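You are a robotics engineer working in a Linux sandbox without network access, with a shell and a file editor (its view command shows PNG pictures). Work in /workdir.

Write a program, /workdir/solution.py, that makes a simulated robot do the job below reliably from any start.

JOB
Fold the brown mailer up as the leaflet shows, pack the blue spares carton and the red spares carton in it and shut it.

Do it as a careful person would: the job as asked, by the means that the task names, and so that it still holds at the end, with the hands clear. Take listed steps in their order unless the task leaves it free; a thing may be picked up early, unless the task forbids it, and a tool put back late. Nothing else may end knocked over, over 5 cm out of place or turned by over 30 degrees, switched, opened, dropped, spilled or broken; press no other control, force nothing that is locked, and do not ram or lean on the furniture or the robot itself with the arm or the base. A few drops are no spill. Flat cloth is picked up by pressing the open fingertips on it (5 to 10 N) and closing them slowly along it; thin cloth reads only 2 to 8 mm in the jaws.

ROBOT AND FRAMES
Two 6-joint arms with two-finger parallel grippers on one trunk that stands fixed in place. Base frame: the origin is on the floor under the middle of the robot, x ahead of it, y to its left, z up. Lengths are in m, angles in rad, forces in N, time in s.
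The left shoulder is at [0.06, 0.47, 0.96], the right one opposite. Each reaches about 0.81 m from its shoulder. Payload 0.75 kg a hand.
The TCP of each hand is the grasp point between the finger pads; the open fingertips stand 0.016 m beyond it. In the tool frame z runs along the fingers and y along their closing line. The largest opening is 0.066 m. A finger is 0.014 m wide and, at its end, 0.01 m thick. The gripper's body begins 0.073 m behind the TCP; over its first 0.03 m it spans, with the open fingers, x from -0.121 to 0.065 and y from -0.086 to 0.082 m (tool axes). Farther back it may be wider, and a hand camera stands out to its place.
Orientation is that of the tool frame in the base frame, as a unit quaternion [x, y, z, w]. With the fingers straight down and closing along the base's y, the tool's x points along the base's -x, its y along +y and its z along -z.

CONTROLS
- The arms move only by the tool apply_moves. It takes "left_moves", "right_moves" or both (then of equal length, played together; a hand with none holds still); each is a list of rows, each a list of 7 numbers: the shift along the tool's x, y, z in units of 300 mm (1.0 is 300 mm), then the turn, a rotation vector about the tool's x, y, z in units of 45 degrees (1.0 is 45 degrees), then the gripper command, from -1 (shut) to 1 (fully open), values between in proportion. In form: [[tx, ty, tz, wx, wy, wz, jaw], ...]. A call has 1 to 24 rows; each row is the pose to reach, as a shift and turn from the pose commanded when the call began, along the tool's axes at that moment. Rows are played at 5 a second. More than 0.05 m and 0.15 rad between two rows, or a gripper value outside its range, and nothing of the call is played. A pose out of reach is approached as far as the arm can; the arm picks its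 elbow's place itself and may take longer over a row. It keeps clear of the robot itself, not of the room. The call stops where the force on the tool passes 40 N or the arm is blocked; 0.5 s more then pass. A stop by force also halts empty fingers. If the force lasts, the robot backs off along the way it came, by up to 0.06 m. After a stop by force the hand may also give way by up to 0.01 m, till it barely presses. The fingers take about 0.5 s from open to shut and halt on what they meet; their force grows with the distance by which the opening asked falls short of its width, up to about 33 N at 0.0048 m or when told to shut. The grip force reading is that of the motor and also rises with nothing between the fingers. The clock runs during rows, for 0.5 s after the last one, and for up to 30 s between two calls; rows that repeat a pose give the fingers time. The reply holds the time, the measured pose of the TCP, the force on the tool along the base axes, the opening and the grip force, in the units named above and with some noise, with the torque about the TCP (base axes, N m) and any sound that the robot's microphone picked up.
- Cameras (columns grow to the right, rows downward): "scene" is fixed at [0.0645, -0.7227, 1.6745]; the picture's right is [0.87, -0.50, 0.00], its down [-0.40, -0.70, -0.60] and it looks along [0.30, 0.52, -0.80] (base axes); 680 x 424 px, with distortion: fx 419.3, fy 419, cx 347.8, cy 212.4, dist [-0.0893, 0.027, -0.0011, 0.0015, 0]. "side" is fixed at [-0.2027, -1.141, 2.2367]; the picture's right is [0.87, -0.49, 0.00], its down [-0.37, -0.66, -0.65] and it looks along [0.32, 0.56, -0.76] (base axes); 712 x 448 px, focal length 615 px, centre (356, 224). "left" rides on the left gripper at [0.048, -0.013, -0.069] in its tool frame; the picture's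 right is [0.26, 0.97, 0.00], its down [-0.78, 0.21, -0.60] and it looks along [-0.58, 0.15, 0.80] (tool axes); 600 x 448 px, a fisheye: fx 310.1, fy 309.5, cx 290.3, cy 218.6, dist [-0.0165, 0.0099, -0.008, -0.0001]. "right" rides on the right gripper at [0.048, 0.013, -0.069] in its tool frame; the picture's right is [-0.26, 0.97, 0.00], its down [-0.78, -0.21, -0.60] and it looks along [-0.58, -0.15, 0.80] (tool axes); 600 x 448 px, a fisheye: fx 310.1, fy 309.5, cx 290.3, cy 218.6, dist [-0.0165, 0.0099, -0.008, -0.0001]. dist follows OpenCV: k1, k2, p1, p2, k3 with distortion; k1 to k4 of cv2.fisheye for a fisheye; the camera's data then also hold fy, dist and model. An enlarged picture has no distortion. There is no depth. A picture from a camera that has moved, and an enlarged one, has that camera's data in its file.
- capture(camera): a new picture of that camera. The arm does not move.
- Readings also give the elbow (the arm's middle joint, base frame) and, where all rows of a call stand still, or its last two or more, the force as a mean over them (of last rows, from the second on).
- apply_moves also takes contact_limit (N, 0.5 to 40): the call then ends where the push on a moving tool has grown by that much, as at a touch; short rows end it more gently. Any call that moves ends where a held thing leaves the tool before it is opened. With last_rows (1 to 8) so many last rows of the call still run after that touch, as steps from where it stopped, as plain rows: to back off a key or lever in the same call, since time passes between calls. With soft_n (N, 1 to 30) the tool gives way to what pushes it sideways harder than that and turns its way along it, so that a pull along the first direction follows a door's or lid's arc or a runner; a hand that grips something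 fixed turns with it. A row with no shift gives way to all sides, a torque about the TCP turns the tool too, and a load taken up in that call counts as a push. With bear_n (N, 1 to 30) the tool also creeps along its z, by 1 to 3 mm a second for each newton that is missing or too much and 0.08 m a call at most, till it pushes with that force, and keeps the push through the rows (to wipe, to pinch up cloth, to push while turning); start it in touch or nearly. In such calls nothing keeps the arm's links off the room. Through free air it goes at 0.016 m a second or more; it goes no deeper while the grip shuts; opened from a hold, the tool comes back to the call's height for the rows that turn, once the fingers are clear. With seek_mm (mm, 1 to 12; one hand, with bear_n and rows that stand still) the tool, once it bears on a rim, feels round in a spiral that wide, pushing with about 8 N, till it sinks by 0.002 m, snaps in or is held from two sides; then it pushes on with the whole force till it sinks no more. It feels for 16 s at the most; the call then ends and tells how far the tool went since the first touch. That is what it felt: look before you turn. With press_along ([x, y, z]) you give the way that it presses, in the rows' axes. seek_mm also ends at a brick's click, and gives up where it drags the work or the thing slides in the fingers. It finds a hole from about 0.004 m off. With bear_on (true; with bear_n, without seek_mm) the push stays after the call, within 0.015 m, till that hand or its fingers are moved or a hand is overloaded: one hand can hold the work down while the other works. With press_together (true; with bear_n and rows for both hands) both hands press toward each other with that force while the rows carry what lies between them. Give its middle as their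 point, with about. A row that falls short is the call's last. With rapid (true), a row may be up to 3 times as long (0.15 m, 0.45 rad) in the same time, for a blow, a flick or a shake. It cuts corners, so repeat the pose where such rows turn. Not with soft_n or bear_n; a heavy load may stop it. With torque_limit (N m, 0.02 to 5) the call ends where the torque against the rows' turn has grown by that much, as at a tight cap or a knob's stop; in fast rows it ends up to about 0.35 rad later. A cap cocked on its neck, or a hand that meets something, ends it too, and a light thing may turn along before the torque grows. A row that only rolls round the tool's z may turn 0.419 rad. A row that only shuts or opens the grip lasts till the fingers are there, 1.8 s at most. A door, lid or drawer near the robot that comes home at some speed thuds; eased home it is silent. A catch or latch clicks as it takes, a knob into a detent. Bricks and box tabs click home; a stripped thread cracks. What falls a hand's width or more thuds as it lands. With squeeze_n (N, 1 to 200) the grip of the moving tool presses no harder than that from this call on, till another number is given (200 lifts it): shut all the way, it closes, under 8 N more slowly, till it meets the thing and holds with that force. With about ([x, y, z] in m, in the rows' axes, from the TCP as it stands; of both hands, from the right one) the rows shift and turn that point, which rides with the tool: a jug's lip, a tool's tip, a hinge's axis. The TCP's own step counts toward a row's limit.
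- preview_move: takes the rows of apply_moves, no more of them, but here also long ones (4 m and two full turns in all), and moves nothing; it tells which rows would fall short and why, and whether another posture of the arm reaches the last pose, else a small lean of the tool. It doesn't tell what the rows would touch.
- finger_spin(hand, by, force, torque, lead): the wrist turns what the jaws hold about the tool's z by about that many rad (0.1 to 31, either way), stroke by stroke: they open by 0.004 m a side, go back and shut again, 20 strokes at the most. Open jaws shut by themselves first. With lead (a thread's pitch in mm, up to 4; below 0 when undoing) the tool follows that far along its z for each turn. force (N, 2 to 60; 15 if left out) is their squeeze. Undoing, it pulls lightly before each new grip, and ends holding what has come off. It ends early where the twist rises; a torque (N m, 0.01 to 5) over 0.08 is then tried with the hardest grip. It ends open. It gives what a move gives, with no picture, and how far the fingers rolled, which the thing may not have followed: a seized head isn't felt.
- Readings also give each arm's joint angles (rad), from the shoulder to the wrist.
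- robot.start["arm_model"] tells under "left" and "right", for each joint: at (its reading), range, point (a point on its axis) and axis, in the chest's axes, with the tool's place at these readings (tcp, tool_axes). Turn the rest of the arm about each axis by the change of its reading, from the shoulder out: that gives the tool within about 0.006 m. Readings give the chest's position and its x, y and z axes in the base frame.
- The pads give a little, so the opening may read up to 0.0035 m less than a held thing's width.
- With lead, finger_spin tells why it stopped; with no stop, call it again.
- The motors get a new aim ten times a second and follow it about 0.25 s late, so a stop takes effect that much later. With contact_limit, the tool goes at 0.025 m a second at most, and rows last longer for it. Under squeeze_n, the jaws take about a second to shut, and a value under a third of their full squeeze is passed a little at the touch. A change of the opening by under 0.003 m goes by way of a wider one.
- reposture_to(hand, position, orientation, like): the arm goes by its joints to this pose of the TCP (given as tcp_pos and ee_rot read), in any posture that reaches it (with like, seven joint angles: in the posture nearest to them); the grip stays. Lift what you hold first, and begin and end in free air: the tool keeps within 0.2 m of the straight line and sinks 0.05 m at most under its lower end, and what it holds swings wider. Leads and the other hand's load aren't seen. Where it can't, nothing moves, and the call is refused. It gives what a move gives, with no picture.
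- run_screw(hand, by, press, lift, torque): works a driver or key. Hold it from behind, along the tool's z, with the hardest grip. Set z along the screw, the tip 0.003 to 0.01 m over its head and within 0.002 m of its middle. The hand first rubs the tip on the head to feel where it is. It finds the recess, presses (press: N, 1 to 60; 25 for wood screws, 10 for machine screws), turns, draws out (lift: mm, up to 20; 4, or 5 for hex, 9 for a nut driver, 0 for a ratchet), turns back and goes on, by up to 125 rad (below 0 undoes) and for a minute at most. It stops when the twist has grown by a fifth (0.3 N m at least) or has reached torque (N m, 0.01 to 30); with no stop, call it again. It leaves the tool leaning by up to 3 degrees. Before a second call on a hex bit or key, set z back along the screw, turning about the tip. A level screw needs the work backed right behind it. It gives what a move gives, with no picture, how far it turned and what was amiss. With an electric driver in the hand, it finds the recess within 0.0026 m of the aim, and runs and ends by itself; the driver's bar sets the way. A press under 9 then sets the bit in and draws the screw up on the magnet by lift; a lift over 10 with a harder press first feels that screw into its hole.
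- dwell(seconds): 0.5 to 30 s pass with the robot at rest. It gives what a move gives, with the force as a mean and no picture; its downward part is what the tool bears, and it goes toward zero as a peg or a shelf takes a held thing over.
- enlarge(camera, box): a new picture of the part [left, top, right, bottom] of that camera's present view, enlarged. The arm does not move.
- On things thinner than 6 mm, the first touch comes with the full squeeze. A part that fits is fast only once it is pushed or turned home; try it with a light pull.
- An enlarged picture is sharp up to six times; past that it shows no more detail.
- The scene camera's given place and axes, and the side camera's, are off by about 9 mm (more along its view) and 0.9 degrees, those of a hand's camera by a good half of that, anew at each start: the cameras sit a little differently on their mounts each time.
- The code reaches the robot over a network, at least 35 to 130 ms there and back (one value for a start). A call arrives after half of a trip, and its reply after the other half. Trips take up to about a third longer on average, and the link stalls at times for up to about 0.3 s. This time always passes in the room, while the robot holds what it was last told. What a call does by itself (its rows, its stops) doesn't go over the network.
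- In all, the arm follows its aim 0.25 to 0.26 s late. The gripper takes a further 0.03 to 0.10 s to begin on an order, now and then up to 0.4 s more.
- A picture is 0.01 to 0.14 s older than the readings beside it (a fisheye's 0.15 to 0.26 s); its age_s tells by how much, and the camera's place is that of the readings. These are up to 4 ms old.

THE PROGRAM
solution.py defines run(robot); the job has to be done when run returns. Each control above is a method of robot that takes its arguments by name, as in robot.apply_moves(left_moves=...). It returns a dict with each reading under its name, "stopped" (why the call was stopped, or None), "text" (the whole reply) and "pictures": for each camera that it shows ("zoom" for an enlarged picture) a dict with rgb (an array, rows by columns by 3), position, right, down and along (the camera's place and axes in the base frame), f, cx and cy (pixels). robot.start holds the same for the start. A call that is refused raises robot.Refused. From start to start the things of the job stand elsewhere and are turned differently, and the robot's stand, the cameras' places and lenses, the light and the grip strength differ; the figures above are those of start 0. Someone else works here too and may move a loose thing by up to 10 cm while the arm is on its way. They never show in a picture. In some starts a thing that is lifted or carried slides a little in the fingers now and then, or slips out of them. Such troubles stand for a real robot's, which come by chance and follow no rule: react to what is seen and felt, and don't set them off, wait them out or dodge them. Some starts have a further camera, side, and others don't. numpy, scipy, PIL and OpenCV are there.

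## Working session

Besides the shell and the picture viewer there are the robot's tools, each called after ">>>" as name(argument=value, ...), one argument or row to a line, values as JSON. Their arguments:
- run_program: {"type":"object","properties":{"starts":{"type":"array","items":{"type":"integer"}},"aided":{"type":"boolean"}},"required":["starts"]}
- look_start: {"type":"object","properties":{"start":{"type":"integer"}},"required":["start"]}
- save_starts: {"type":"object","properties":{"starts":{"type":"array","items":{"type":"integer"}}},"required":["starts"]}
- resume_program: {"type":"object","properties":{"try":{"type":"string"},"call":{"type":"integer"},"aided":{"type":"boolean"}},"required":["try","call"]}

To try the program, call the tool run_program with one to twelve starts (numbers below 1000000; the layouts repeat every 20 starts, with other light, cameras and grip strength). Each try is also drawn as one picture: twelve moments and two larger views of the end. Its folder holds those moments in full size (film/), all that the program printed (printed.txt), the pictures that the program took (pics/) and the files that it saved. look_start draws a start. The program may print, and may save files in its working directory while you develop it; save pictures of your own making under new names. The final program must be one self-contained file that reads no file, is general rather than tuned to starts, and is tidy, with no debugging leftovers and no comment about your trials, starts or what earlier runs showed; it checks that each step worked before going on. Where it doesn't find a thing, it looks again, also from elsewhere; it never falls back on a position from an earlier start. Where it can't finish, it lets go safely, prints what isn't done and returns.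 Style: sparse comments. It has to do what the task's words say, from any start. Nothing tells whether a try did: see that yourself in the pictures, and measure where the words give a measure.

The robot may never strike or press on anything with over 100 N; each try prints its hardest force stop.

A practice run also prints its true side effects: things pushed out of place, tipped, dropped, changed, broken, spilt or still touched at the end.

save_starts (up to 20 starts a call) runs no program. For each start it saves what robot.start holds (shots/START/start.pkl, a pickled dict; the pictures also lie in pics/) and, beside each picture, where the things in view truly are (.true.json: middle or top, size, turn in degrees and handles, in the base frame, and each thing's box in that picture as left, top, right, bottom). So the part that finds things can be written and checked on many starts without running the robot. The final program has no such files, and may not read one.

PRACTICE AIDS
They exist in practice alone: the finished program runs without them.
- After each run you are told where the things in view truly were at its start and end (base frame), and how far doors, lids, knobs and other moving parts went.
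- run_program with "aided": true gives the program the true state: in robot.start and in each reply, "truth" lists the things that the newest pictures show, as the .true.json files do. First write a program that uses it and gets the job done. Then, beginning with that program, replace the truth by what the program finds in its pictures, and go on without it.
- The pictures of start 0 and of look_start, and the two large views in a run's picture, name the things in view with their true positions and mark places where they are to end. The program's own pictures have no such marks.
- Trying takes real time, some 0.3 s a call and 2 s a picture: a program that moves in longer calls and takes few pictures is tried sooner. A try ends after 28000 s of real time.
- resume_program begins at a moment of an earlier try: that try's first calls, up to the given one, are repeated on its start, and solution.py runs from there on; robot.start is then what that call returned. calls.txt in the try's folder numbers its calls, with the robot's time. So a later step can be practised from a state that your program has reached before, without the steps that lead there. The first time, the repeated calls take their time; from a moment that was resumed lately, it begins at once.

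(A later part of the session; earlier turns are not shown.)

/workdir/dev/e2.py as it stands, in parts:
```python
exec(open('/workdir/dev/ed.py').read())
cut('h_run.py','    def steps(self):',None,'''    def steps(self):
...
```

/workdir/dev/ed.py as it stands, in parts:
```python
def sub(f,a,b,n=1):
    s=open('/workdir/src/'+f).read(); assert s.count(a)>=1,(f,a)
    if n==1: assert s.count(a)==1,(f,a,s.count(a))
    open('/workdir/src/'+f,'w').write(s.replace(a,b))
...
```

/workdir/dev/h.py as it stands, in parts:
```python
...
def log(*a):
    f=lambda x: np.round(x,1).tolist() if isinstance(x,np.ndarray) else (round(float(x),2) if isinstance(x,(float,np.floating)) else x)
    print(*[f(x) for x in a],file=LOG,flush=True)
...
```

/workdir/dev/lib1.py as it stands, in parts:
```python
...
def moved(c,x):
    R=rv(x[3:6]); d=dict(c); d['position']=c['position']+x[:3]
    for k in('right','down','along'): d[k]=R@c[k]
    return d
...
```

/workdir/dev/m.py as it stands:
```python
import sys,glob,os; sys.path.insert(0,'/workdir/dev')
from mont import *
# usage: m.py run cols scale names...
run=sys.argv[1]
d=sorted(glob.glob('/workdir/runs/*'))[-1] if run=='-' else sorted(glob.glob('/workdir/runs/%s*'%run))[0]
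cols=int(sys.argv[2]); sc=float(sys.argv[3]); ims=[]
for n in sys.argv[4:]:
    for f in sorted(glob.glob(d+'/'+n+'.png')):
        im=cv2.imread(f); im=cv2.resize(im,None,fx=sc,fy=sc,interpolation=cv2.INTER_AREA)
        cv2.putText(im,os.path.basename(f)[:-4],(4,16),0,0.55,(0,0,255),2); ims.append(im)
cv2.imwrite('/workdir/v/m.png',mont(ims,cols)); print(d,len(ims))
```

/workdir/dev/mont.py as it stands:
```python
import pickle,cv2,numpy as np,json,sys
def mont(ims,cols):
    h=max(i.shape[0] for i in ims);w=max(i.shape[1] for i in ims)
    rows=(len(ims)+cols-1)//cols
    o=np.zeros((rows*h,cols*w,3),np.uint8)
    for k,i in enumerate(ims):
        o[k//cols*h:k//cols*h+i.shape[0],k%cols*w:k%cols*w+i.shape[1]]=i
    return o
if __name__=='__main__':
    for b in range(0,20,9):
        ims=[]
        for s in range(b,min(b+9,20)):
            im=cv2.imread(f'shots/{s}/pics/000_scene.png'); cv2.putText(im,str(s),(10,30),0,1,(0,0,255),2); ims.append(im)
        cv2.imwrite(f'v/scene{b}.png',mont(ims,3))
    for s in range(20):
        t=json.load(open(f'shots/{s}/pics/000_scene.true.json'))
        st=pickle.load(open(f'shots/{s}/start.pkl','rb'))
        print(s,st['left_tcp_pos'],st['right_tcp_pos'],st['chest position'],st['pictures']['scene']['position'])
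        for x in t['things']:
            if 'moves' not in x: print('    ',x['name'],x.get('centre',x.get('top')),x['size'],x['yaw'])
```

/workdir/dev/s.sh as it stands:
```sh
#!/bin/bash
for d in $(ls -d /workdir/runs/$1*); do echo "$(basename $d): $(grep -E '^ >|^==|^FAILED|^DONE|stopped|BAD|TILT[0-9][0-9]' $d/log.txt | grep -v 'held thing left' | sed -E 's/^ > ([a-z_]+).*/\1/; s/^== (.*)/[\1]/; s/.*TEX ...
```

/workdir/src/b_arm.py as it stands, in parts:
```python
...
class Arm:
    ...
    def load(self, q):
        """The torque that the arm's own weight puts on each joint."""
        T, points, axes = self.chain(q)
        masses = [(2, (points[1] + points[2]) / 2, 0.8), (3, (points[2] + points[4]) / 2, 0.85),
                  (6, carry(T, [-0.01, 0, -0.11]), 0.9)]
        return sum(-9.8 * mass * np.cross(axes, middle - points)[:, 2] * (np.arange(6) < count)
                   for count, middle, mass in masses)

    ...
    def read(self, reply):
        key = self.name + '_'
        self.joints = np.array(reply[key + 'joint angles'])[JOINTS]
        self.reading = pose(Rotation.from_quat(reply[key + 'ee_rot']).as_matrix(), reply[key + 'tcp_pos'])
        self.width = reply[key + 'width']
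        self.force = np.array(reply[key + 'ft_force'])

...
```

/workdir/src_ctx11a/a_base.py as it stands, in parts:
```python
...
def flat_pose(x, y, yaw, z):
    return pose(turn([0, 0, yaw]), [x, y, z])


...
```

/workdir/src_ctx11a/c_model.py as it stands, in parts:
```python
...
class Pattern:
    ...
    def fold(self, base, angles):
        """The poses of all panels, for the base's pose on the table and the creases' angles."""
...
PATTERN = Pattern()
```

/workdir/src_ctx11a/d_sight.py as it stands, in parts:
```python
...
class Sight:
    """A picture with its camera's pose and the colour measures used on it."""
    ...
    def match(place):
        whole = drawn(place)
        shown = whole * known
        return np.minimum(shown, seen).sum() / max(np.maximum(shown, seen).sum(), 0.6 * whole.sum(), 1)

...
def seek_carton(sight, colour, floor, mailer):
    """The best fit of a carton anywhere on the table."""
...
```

```bash
cd /workdir; cat > dev/moved.py <<'EOF'
"""unexpected moves in dev logs. usage: moved.py 069"""
import sys,glob,re,numpy as np
for d in sorted(glob.glob('/workdir/runs/%s*'%sys.argv[1])):
    last={}; act=''; acts=[]
    for l in open(d+'/log.txt'):
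        if l.startswith(' >'): act=l.strip(); acts.append(act)
        m=re.match(r'   c(\d+) (\w+) (True|False) (in)? ?(\[.*?\])?',l)
        if m and m[3]=='False': print(d[-3:],'c'+m[1],m[2],'not seen after',act[:40])
        if m and m[3]=='True' and not m[4]:
            p=np.array(eval(m[5])); c=m[2]
            if c in last and np.linalg.norm(p[:2]-last[c][0][:2])>12 and not any(c in a for a in acts[max(last[c][1]-1,0):]): print(d[-3:],'c'+m[1],c,last[c][0],'->',p,acts[last[c][1]:][-3:])
            last[c]=(p,len(acts))
        m=re.match(r'## (o\d+) \d+ (\w+) ([\d.]+) at .*? moved (\[.*?\])',l)
        if m:
            p=eval(m[4])
            if m[2]=='BAD' or float(m[3])<0.6 or (np.hypot(*p[:2])>14 and 'drag' not in act): print(d[-3:],m[1],m[2],m[3],p,act[:40])
EOF
python3 dev/moved.py 069; for s in 300 301 302 303 304 306 309 310 311 313; do dev/s.sh 069_start$s | sed 's/.*\[lock_right\]//' | sed 's/<[^>]*>//g' | cut -c1-260; done
```

```text
300 c080 blue not seen after > stow blue 1.54 32
300 c081 blue not seen after > stow blue 1.54 32
301 c069 red not seen after > pinch_side 1
302 c087 blue not seen after > stow blue 0.52 32
302 c088 blue not seen after > stow blue 0.52 32
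303 c091 blue not seen after > stow blue 5.67 32
303 c092 blue not seen after > stow blue 5.67 32
303 o119 OK 0.64 [-16, -16, 0] > shut_lid 1
306 c092 blue [ 464. -192.   66.] -> [ 459. -207.   81.] ['> lift_side 1', '> roll_side 1', '> pinch_side 1']
306 c099 blue not seen after > stow blue 1.42 32
306 c100 blue not seen after > stow blue 1.42 32
309 c079 blue not seen after > stow blue 1.67 32
309 c080 blue not seen after > stow blue 1.67 32
310 c004 blue not seen after > slide_to blue -1 f26/l39 [640.0, -152.
310 c005 blue not seen after > find_carton blue
310 c008 blue not seen after > find_carton blue
310 c087 blue not seen after > stow blue 0.27 32
311 c036 red not seen after > fold_back 155 6
311 c087 blue not seen after > stow blue 4.68 32
311 c088 blue not seen after > stow blue 4.68 32
311 o115 OK 0.66 [-9, -14, -1] > shut_lid 1
313 o072 OK 0.72 [8, -33, 3] > pinch_side 1
 shift lift_side roll_side pinch_side [lock_left] lift_side roll_side pinch_side [pack] shift stow slide_to stow [turn_in_wing] shift fold_wing [shut] fold_wing tuck_in shut_lid DONE t 909.4 calls 416
 lift_side roll_side pinch_side [lock_left] lift_side roll_side pinch_side [pack] shift stow slide_to stow [turn_in_wing] shift fold_wing [shut] fold_wing tuck_in shut_lid DONE t 894.6 calls 397
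 shift lift_side*2 roll_side pinch_side [lock_left] lift_side*2 roll_side pinch_side [pack] shift stow slide_to*2 stow [turn_in_wing] shift fold_wing [shut] fold_wing tuck_in shut_lid DONE t 1000.3 calls 459
 shift lift_side*2 roll_side pinch_side [lock_left] lift_side roll_side pinch_side [pack] shift stow slide_to stow [turn_in_wing] shift fold_wing [shut] fold_wing tuck_in shut_lid DONE t 1007.8 calls 463
 lift_side*2 roll_side pinch_side [lock_left] shift lift_side roll_side pinch_side [pack] shift stow slide_to stow [turn_in_wing] shift fold_wing [shut] fold_wing tuck_in shut_lid DONE t 977.4 calls 435
 shift lift_side roll_side pinch_side [lock_left] shift lift_side roll_side pinch_side [pack] shift stow*2 [turn_in_wing] shift fold_wing [shut] fold_wing tuck_in shut_lid DONE t 1023.0 calls 454
 shift lift_side roll_side pinch_side [lock_left] lift_side roll_side pinch_side [pack] shift stow*2 [turn_in_wing] shift fold_wing [shut] fold_wing tuck_in shut_lid DONE t 908.4 calls 403
 lift_side*2 roll_side pinch_side [lock_left] lift_side*2 roll_side pinch_side [pack] shift stow*2 [turn_in_wing] shift fold_wing [shut] fold_wing tuck_in shut_lid DONE t 969.3 calls 426
 shift lift_side*2 roll_side pinch_side [lock_left] lift_side roll_side pinch_side [pack] shift stow slide_to stow [turn_in_wing] shift fold_wing [shut] fold_wing tuck_in shut_lid DONE t 968.1 calls 442
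 shift lift_side roll_side pinch_side [lock_left] lift_side roll_side pinch_side  shift roll_side pinch_side [pack] shift stow slide_to stow [turn_in_wing] shift fold_wing [shut] fold_wing tuck_in shut_lid DONE t 1015.6 calls 451
```

```bash
cd /workdir; for s in 300 301 302 303 304 306 309 310 311 313 314 337; do echo $s $(grep -m3 -E '^## o001|^   c00[23]' runs/069_start$s/log.txt | sed -E 's/.* at (\[[^]]*\]).*/\1/; s/.*(blue|red) (True|False) *(\[[^]]*\])?.*/\1 \3/'); done; grep -A4 'c080 blue' runs/069_start300/log.txt | cut -c1-100; python3 dev/m.py 069_start300 3 0.8 'c080' 'c081' 'c082'
```

```text
300 [397, 146, 20] blue [544.0, -168.0, 92.0] red [568.0, -4.0, 158.0]
301 [384, 194, 5] blue [541.0, -179.0, 250.0] red [544.0, -31.0, 107.0]
302 [349, 135, 35] blue [421.0, -147.0, 31.0] red [583.0, -137.0, 96.0]
303 [443, 166, 19] blue [401.0, -143.0, 322.0] red [623.0, -73.0, 155.0]
304 [315, 92, -1] blue [461.0, -127.0, 98.0] red [529.0, -165.0, 302.0]
306 [430, 156, 145] blue [373.0, -141.0, 73.0] red [554.0, -115.0, 225.0]
309 [371, 91, 342] blue [494.0, -146.0, 95.0] red [581.0, -150.0, 21.0]
310 [321, -2, 346] blue [682.0, -160.0, 17.0] red [497.0, -198.0, 148.0]
311 [384, 67, 342] blue [425.0, -168.0, 269.0] red [671.0, -192.0, 62.0]
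313 [318, 31, 12] blue [616.0, -45.0, 19.0] red [580.0, -143.0, 225.0]
314 [393, 70, 147] blue [561.0, -25.0, 117.0] red [542.0, -158.0, 371.0]
337 [370, 13, 138] blue [591.0, -92.0, 286.0] red [669.0, -171.0, 34.0]
   c080 blue False true None
   c081 blue False true None
   c082 blue True in [-8.0, 32.0, -0.0] true None
## o083 317 OK 0.76 at [353, 66, 44] moved [0, 0, 0]  B=86
 > slide_to red -1 f39/l20 [496.0, -116.0]
/workdir/runs/069_start300 3
```

View /workdir/v/m.png

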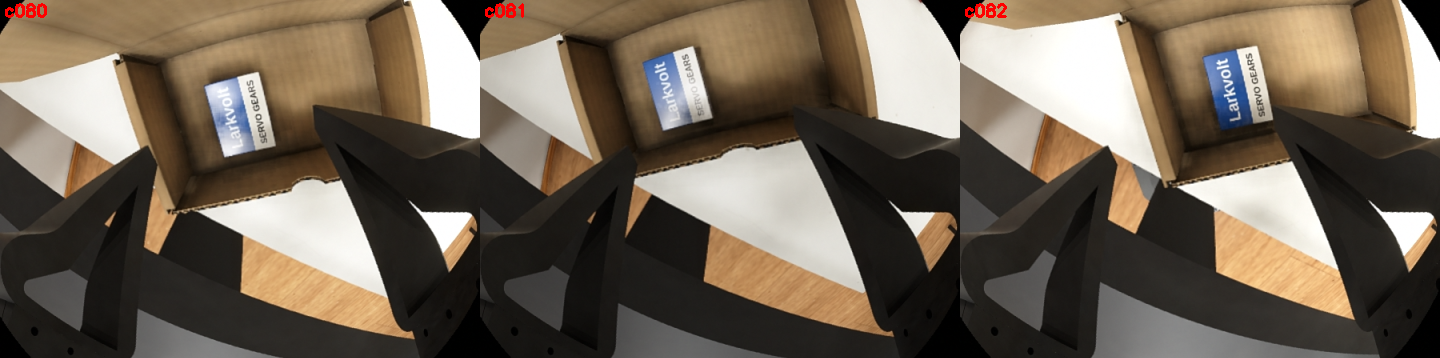

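```bash
cd /workdir; sed -n '1,92p' src/d_sight.py; grep -n 'CARTONS =' -A4 src/c_model.py
```

```text
# ---------------------------------------------------------------- pictures

class Sight:
    """A picture with its camera's pose and the colour measures used on it."""

    def __init__(self, picture):
        self.lens = picture
        self.focal = picture['f']
        axes = Rotation.from_matrix(np.column_stack([picture[k] for k in ('right', 'down', 'along')])).as_matrix()
        self.pose = self.given = pose(axes, picture['position'])
        rgb = cv2.GaussianBlur(picture['rgb'].astype(np.float32), (0, 0), 0.7)
        low, high = rgb.min(2), rgb.max(2)
        pale = (high - low < 0.22 * high) & (high > 70) & (high < 250)
        if pale.sum() > 500:
            white = np.median(rgb[pale & (low >= np.median(low[pale]))], 0)
            rgb *= white.mean() / white
        self.rgb = rgb
        self.light = rgb.mean(2)
        self.brown = rgb[..., 0] - rgb[..., 2]
        self.shade = -np.log(self.light + 10)
        self.card, self.bare = self.kinds()
        dark = ((self.light < 0.36 * np.percentile(self.light, 90)) & (self.brown < 18)).astype(np.uint8)
        self.blocked = cv2.dilate(cv2.morphologyEx(dark, cv2.MORPH_OPEN, np.ones((9, 9))), np.ones((9, 9)))

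    def pixels(self, points, camera=None):
        q = carry(inverse(self.pose if camera is None else camera), points)
        lens = self.lens
        depth = np.maximum(q[..., 2], 1e-6)
        x, y = q[..., 0] / depth, q[..., 1] / depth
        if lens.get('model') == 'fisheye':
            r = np.hypot(q[..., 0], q[..., 1]) + 1e-12
            t = np.minimum(np.arctan2(r, q[..., 2]), 1.4)
            bent = t * np.polyval([*lens['dist'][::-1], 1], t * t)
            x, y = q[..., 0] * bent / r, q[..., 1] * bent / r
        elif lens.get('dist') is not None:
            k1, k2, p1, p2, k3 = lens['dist']
            r2 = np.minimum(x * x + y * y, 2.0)
            gain = np.polyval([k3, k2, k1, 1], r2)
            x, y = x * gain + 2 * p1 * x * y + p2 * (r2 + 2 * x * x), y * gain + p1 * (r2 + 2 * y * y) + 2 * p2 * x * y
        return np.stack([lens['f'] * x + lens['cx'], lens.get('fy', lens['f']) * y + lens['cy']], -1)

    @staticmethod
    def at(image, pixels, beyond=np.nan):
        return map_coordinates(image, [pixels[..., 1], pixels[..., 0]], order=1, cval=beyond, output=np.float32)

    def kinds(self):
        """Masks of what looks like card and what looks like the bare table."""
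        red, green, blue = np.moveaxis(self.rgb, 2, 0)
        tint = self.brown / (self.light + 10)
        card = (tint > 0.2) & (tint < 0.85) & (red - green < 0.62 * self.brown) & (red > green)
        table = (self.rgb.max(2) - self.rgb.min(2) < 0.14 * self.light) & (self.light > 0.45 * np.percentile(self.light, 90))
        return card.astype(np.float32), table.astype(np.float32)

    def hue(self, colour):
        """How surely each pixel has a carton's colour."""
        red, green, blue = np.moveaxis(self.rgb, 2, 0)
        if colour == 'blue':
            return np.clip(((blue - red) / (blue + 15) - 0.12) / 0.22, 0, 1) * (blue - green > 0.15 * (blue - red))
        return np.clip(((red - green) / (red + 15) - 0.14) / 0.22, 0, 1) * (green - blue < 0.25 * (red - green))

    def edges(self, poses, reach, camera=None, panels=None):
        """Seeks the card's edges within `reach` pixels of where they should be."""
        camera = self.pose if camera is None else camera
        seen = PATTERN.visible_edges(poses, camera[:3, 3], self.focal, panels)
        keep = self.at(self.blocked, self.pixels(seen[3], camera), 1) < 0.01
        index, faces, on_card, P, out, along = (a[keep] for a in seen)
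        spot = self.pixels(P, camera)
        along = unit(self.pixels(P + along * 0.0005, camera) - spot + 1e-9)
        normal = along[:, ::-1] * [-1, 1]
        normal *= np.sign((normal * (self.pixels(P + out * 0.0005, camera) - spot)).sum(1))[:, None]
        steps = np.arange(-reach - 1.5, reach + 1.6, 0.5)
        line = spot[:, None] + normal[:, None] * steps[:, None]
        profile = np.zeros(line.shape[:2])
        for image, chosen, wide in ((self.brown, ~on_card, 1), (self.shade, on_card, 2)):
            profile[chosen] = np.mean([self.at(image, line[chosen] + along[chosen, None] * k) for k in (-wide, 0, wide)], 0)
        on_card = on_card[:, None]
        fall = (profile[:, :-6] - profile[:, 6:]) / np.where(on_card, 1.3, np.abs(profile[:, :-6]) + 25)
        slope = profile[:, 1:-5] - profile[:, 5:-1]
        clear = self.at(self.blocked, line[:, 3:-3], 1) < 0.01
        slope, fall = np.nan_to_num(slope) * clear, np.nan_to_num(fall) * clear
        best = np.clip((slope * (1 - 0.4 * (steps[3:-3] / reach) ** 2)).argmax(1), 1, slope.shape[1] - 2)
        n = np.arange(len(best))
        a, b, c = slope[n, best - 1], slope[n, best], slope[n, best + 1]
        shift = steps[best + 3] + 0.5 * np.clip(0.5 * (a - c) / np.minimum(a - 2 * b + c, -1e-6), -1, 1)
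        return dict(index=index, faces=faces, found=spot + normal * shift[:, None], normal=normal, shift=shift,
                    clear=fall[n, best] > np.where(on_card[:, 0], 0.12, 0.22), bare=self.at(self.bare, spot - 6 * normal, 0))

    def misfit(self, edges, poses, camera=None):
        spots = self.pixels(PATTERN.edge_places(poses, edges['index'], edges['faces']), camera)
        return ((spots - edges['found']) * edges['normal']).sum(1)[edges['clear']]


4:CARTONS = {'blue': np.array([56, 40, 17]), 'red': np.array([50, 36, 17])}
5-WHITE_BAND = [(0, 0), (1, 0), (1, 0.38), (0, 0.38)]
6-BLACK_TEXT = [(0.15, 0.11), (0.85, 0.11), (0.85, 0.26), (0.15, 0.26)]
7-LETTERING = [(0.11, 0.55), (0.89, 0.55), (0.89, 0.75), (0.11, 0.75)]
8-
```

```bash
cd /workdir; cat > dev/t42.py <<'EOF'
import sys,glob,pickle,os
os.environ['OMP_NUM_THREADS']='1'
for f in 'a_base b_arm c_model d_sight'.split(): exec(open('/workdir/src/%s.py'%f).read())
from multiprocessing import Pool
old=Sight.hue
def mk(cap):
    def hue(self,colour):
        red,green,blue=np.moveaxis(self.rgb,2,0)
        if colour=='blue': return np.clip(((blue-red)/(np.minimum(blue,cap)+15)-0.12)/0.22,0,1)*(blue-green>0.15*(blue-red))
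        return np.clip(((red-green)/(np.minimum(red,cap+40)+15)-0.14)/0.22,0,1)*(green-blue<0.25*(red-green))
    return hue
def one(f):
    S,c,place,table,ang,t=pickle.load(open(f,'rb')); ss=[]
    for lens,p in S: s=Sight(lens); s.pose=p; ss.append(s)
    poses=PATTERN.fold(flat_pose(*place,table),ang); out=[]
    for h in (old,mk(140),mk(100)):
        Sight.hue=h; out.append(max((seek_carton(s,c,table,poses) for s in ss),key=lambda x:x[0]))
    return f[14:],c,out
fs=sorted(glob.glob('/workdir/runs/06[69]*/c[0-9]*.pkl'))
with Pool(os.cpu_count()) as P: R=P.map(one,fs)
pickle.dump(R,open('/tmp/t42.pkl','wb'))
for k in range(3):
    sh=np.array([r[2][k][0] for r in R]); print(k,len(sh),'below',(sh<.45).sum(),'pcts',np.percentile(sh,[5,10,25,50]).round(2))
    d=[(np.linalg.norm((r[2][k][1]-r[2][0][1])[:2])*1000,r) for r in R if r[2][k][0]>.45 and r[2][0][0]>.45]
    print('  shifts',np.percentile([x for x,_ in d],[50,90,99,100]).round(1))
for f,c,o in R:
    if min(x[0] for x in o)<.45: print(f,c,[round(float(x[0]),2) for x in o],o[2][1] is not None and (o[2][1][:2]*1000).round())
EOF
nproc; time python3 dev/t42.py
```

```text
2
0 421 below 19 pcts [0.49 0.6  0.74 0.8 ]
  shifts [0. 0. 0. 0.]
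1 421 below 18 pcts [0.49 0.61 0.74 0.8 ]
  shifts [  0.5   3.1 241.6 490.6]
2 421 below 9 pcts [0.54 0.64 0.75 0.8 ]
  shifts [  0.7   4.6 347.8 572. ]
066_start208/c059.pkl blue [0.0, 0.0, 0.0] False
066_start212/c077.pkl blue [0.59, 0.25, 0.31] [253.  79.]
069_start300/c080.pkl blue [0.35, 0.51, 0.63] [325.  84.]
069_start300/c081.pkl blue [0.44, 0.51, 0.62] [325.  84.]
069_start301/c069.pkl red [0.41, 0.42, 0.43] [542. -38.]
069_start302/c087.pkl blue [0.35, 0.41, 0.56] [324.  84.]
069_start302/c088.pkl blue [0.34, 0.43, 0.57] [312.  94.]
069_start303/c091.pkl blue [0.37, 0.49, 0.61] [328.  84.]
069_start303/c092.pkl blue [0.38, 0.46, 0.51] [336.  92.]
069_start306/c008.pkl blue [0.63, 0.33, 0.49] [ 706. -191.]
069_start306/c012.pkl blue [0.69, 0.35, 0.55] [865. 101.]
069_start306/c016.pkl blue [0.52, 0.44, 0.62] [664. 220.]
069_start306/c022.pkl blue [0.79, 0.29, 0.29] [491. -98.]
069_start306/c024.pkl blue [0.62, 0.38, 0.49] [501.  16.]
069_start306/c096.pkl blue [0.64, 0.61, 0.25] [ 433. -202.]
069_start306/c099.pkl blue [0.34, 0.45, 0.54] [330.  87.]
069_start306/c100.pkl blue [0.4, 0.48, 0.51] [338.  95.]
069_start309/c079.pkl blue [0.42, 0.52, 0.67] [329.  82.]
069_start309/c080.pkl blue [0.43, 0.57, 0.65] [329.  82.]
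069_start310/c004.pkl blue [0.37, 0.41, 0.42] [ 627. -136.]
069_start310/c005.pkl blue [0.0, 0.0, 0.0] False
069_start310/c008.pkl blue [0.29, 0.3, 0.33] [ 649. -120.]
069_start310/c087.pkl blue [0.3, 0.39, 0.5] [330.  90.]
069_start311/c036.pkl red [0.0, 0.0, 0.0] False
069_start311/c087.pkl blue [0.24, 0.39, 0.54] [323.  84.]
069_start311/c088.pkl blue [0.36, 0.45, 0.5] [331.  93.]
real	3m34.912s
user	6m22.585s
sys	0m21.766s
```

```bash
cd /workdir; grep -E 'blue (True|False)|slide_to|stow' runs/069_start306/log.txt | cut -c1-70 | awk '{printf "%s | ", $0} NR%3==0{print ""}' | sed 's/true None//g; s/  */ /g'; cat > /tmp/t43.py <<'EOF'
import pickle
for f in 'a_base b_arm c_model d_sight'.split(): exec(open('/workdir/src/%s.py'%f).read())
ims=[]
for n in ('069_start306/c016','069_start306/c092','066_start212/c077'):
    S,c,place,table,ang,t=pickle.load(open('/workdir/runs/%s.pkl'%n,'rb')); s=Sight(S[-1][0])
    ims.append(np.vstack([S[-1][0]['rgb'][:,:,::-1],np.repeat((s.hue('blue')*255).astype(np.uint8)[...,None],3,2)]))
cv2.imwrite('/workdir/v/m.png',cv2.resize(np.hstack(ims),None,fx=.75,fy=.75,interpolation=cv2.INTER_AREA))
EOF
python3 /tmp/t43.py
```

```text
 c002 blue True [373.0, -141.0, 73.0] | c004 blue True [373.0, -141.0, 73.0] | c008 blue True [374.0, -142.0, 71.0] | 
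 c012 blue True [374.0, -141.0, 72.0] | c016 blue True [374.0, -142.0, 69.0] | c020 blue True [374.0, -143.0, 71.0] | 
 > slide_to blue -1 f5/l0 [460.0, -188.0] | c022 blue True [377.0, -134.0, 68.0] | c024 blue True [464.0, -192.0, 65.0] | 
 c034 blue True [462.0, -201.0, 69.0] | c047 blue True [463.0, -199.0, 69.0] | c069 blue True [464.0, -192.0, 65.0] | 
 c080 blue True [464.0, -192.0, 66.0] | c092 blue True [459.0, -207.0, 81.0] | > stow blue 1.42 32 | 
 c095 blue True [465.0, -192.0, 65.0] | c096 blue True [464.0, -193.0, 65.0] | c099 blue False | 
 c100 blue False | c101 blue True in [-7.0, 32.0, 0.0] | > stow red 7.06 -32.0 | 
```

View /workdir/v/m.png

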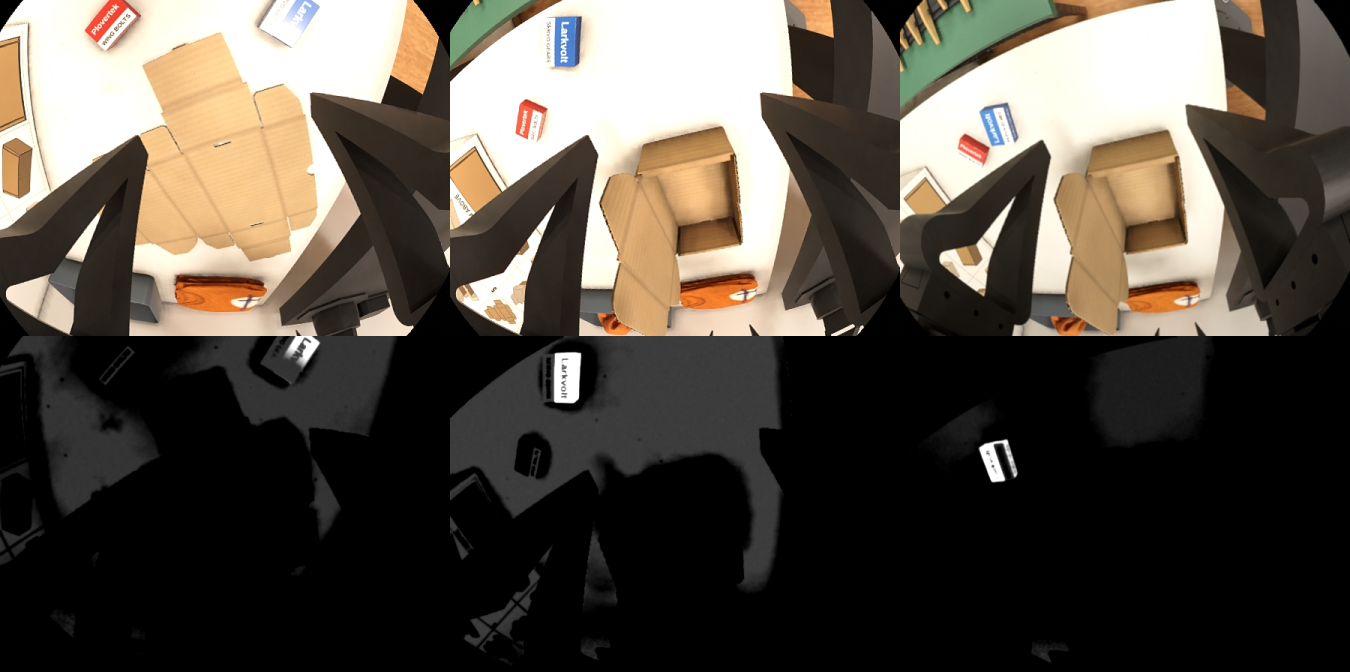

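```bash
cd /workdir; cat > /tmp/e7.py <<'EOF'
exec(open('/workdir/dev/ed.py').read())
sub('d_sight.py','''            rgb *= white.mean() / white
''','''            rgb = np.minimum(rgb / white, 255 / white.max()) * white.mean()
''')
EOF
python3 /tmp/e7.py; cp /tmp/t42.pkl /tmp/t42a.pkl; sed -i 's/for h in (old,mk(140),mk(100))/for h in (old,mk(150),mk(110))/; s/    if min(x\[0\] for x in o)<.45: print/    if min(x[0] for x in o)<.45 or np.linalg.norm((o[0][1]-o[2][1])[:2])>.012: print/' dev/t42.py; time python3 dev/t42.py
```

```text
0 421 below 19 pcts [0.49 0.62 0.75 0.8 ]
  shifts [0. 0. 0. 0.]
1 421 below 13 pcts [0.54 0.65 0.75 0.8 ]
  shifts [ 0.4  2.4  7.3 10.8]
2 421 below 6 pcts [0.6  0.7  0.76 0.8 ]
  shifts [ 0.6  3.9  8.6 12.6]
066_start208/c059.pkl blue [0.0, 0.0, 0.0] False
069_start300/c080.pkl blue [0.35, 0.45, 0.6] [325.  84.]
069_start300/c081.pkl blue [0.44, 0.49, 0.54] [332.  91.]
069_start301/c069.pkl red [0.41, 0.42, 0.42] [543. -38.]
069_start302/c087.pkl blue [0.35, 0.37, 0.52] [324.  84.]
069_start302/c088.pkl blue [0.34, 0.42, 0.48] [334.  93.]
069_start303/c091.pkl blue [0.37, 0.46, 0.58] [327.  83.]
069_start303/c092.pkl blue [0.38, 0.45, 0.5] [335.  91.]
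069_start306/c099.pkl blue [0.34, 0.43, 0.5] [330.  87.]
069_start306/c100.pkl blue [0.39, 0.46, 0.49] [339.  97.]
069_start309/c079.pkl blue [0.42, 0.53, 0.62] [331.  83.]
069_start309/c080.pkl blue [0.43, 0.5, 0.64] [330.  82.]
069_start310/c004.pkl blue [0.37, 0.39, 0.41] [ 627. -136.]
069_start310/c005.pkl blue [0.0, 0.0, 0.0] False
069_start310/c008.pkl blue [0.29, 0.3, 0.32] [ 649. -118.]
069_start310/c087.pkl blue [0.3, 0.36, 0.48] [331.  90.]
069_start310/c088.pkl blue [0.48, 0.57, 0.63] [326.  86.]
069_start311/c036.pkl red [0.0, 0.0, 0.0] False
069_start311/c087.pkl blue [0.24, 0.36, 0.5] [323.  84.]
069_start311/c088.pkl blue [0.36, 0.43, 0.49] [332.  94.]
real	2m50.331s
user	5m8.870s
sys	0m16.746s
```

```bash
cd /workdir; ls; ls dev src; wc -l src/*.py; cat dev/fin.sh dev/mk.sh; cat dev/ed.py
```

```text
dev
pics
runs
shots
solution.py
src
src_ctx10a
src_ctx11a
src_ctx6
src_ctx7a
src_ctx9a
src_ctx9b
start0
v
dev:
all.py
dry.py
dry2.py
e1.py
e2.py
e3.py
e4.py
ed.py
f.py
fin.sh
geom.py
grip.py
h.py
l.sh
lib0.py
lib1.py
lib2.py
ll.sh
m.py
mk.sh
mont.py
moved.py
rect.py
s.sh
ss.py
t1.py
t10.py
t11.py
t12.py
t13.py
t14.py
t15.py
t16.py
t17.py
t18.py
t19.py
t2.py
t20.py
t21.py
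t22.py
t23.py
t24.py
t25.py
t26.py
t27.py
t3.py
t30.py
t31.py
t32.py
t33.py
t34.py
t35.py
t36.py
t4.py
t42.py
t5.py
t6.py
t7.py
t8.py
t9.py
vv.py
x1.py
x2.py
x3.py
x4.py
x5.py
x6.py
x7.py
x8.py
x9.py
y1.py
y2.py
z1.py

src:
a_base.py
b_arm.py
c_model.py
d_sight.py
e_job.py
f_fold.py
g_pack.py
h_run.py
   119 src/a_base.py
   284 src/b_arm.py
   129 src/c_model.py
   280 src/d_sight.py
   149 src/e_job.py
   438 src/f_fold.py
   184 src/g_pack.py
   408 src/h_run.py
  1991 total
#!/bin/bash
# builds the final program
cd /workdir; cat src/[a-y]_*.py | grep -v 'self\.trace(' | sed 's/except Stopped as why:$/except Stopped:/' > solution.py; python3 -c "import ast;ast.parse(open('solution.py').read())"; python3 -m pyflakes solution.py 2>/dev/null; wc -l solution.py; date
#!/bin/bash
cd /workdir; cat src/[a-y]_*.py dev/h.py dev/f.py dev/$1.py > solution.py; python3 -c "import ast;ast.parse(open('solution.py').read())"; date
def sub(f,a,b,n=1):
    s=open('/workdir/src/'+f).read(); assert s.count(a)>=1,(f,a)
    if n==1: assert s.count(a)==1,(f,a,s.count(a))
    open('/workdir/src/'+f,'w').write(s.replace(a,b))
def cut(f,a,b,new):
    s=open('/workdir/src/'+f).read(); i=s.index(a); k=s.index(b,i) if b else len(s)
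    open('/workdir/src/'+f,'w').write(s[:i]+new+s[k:])
```

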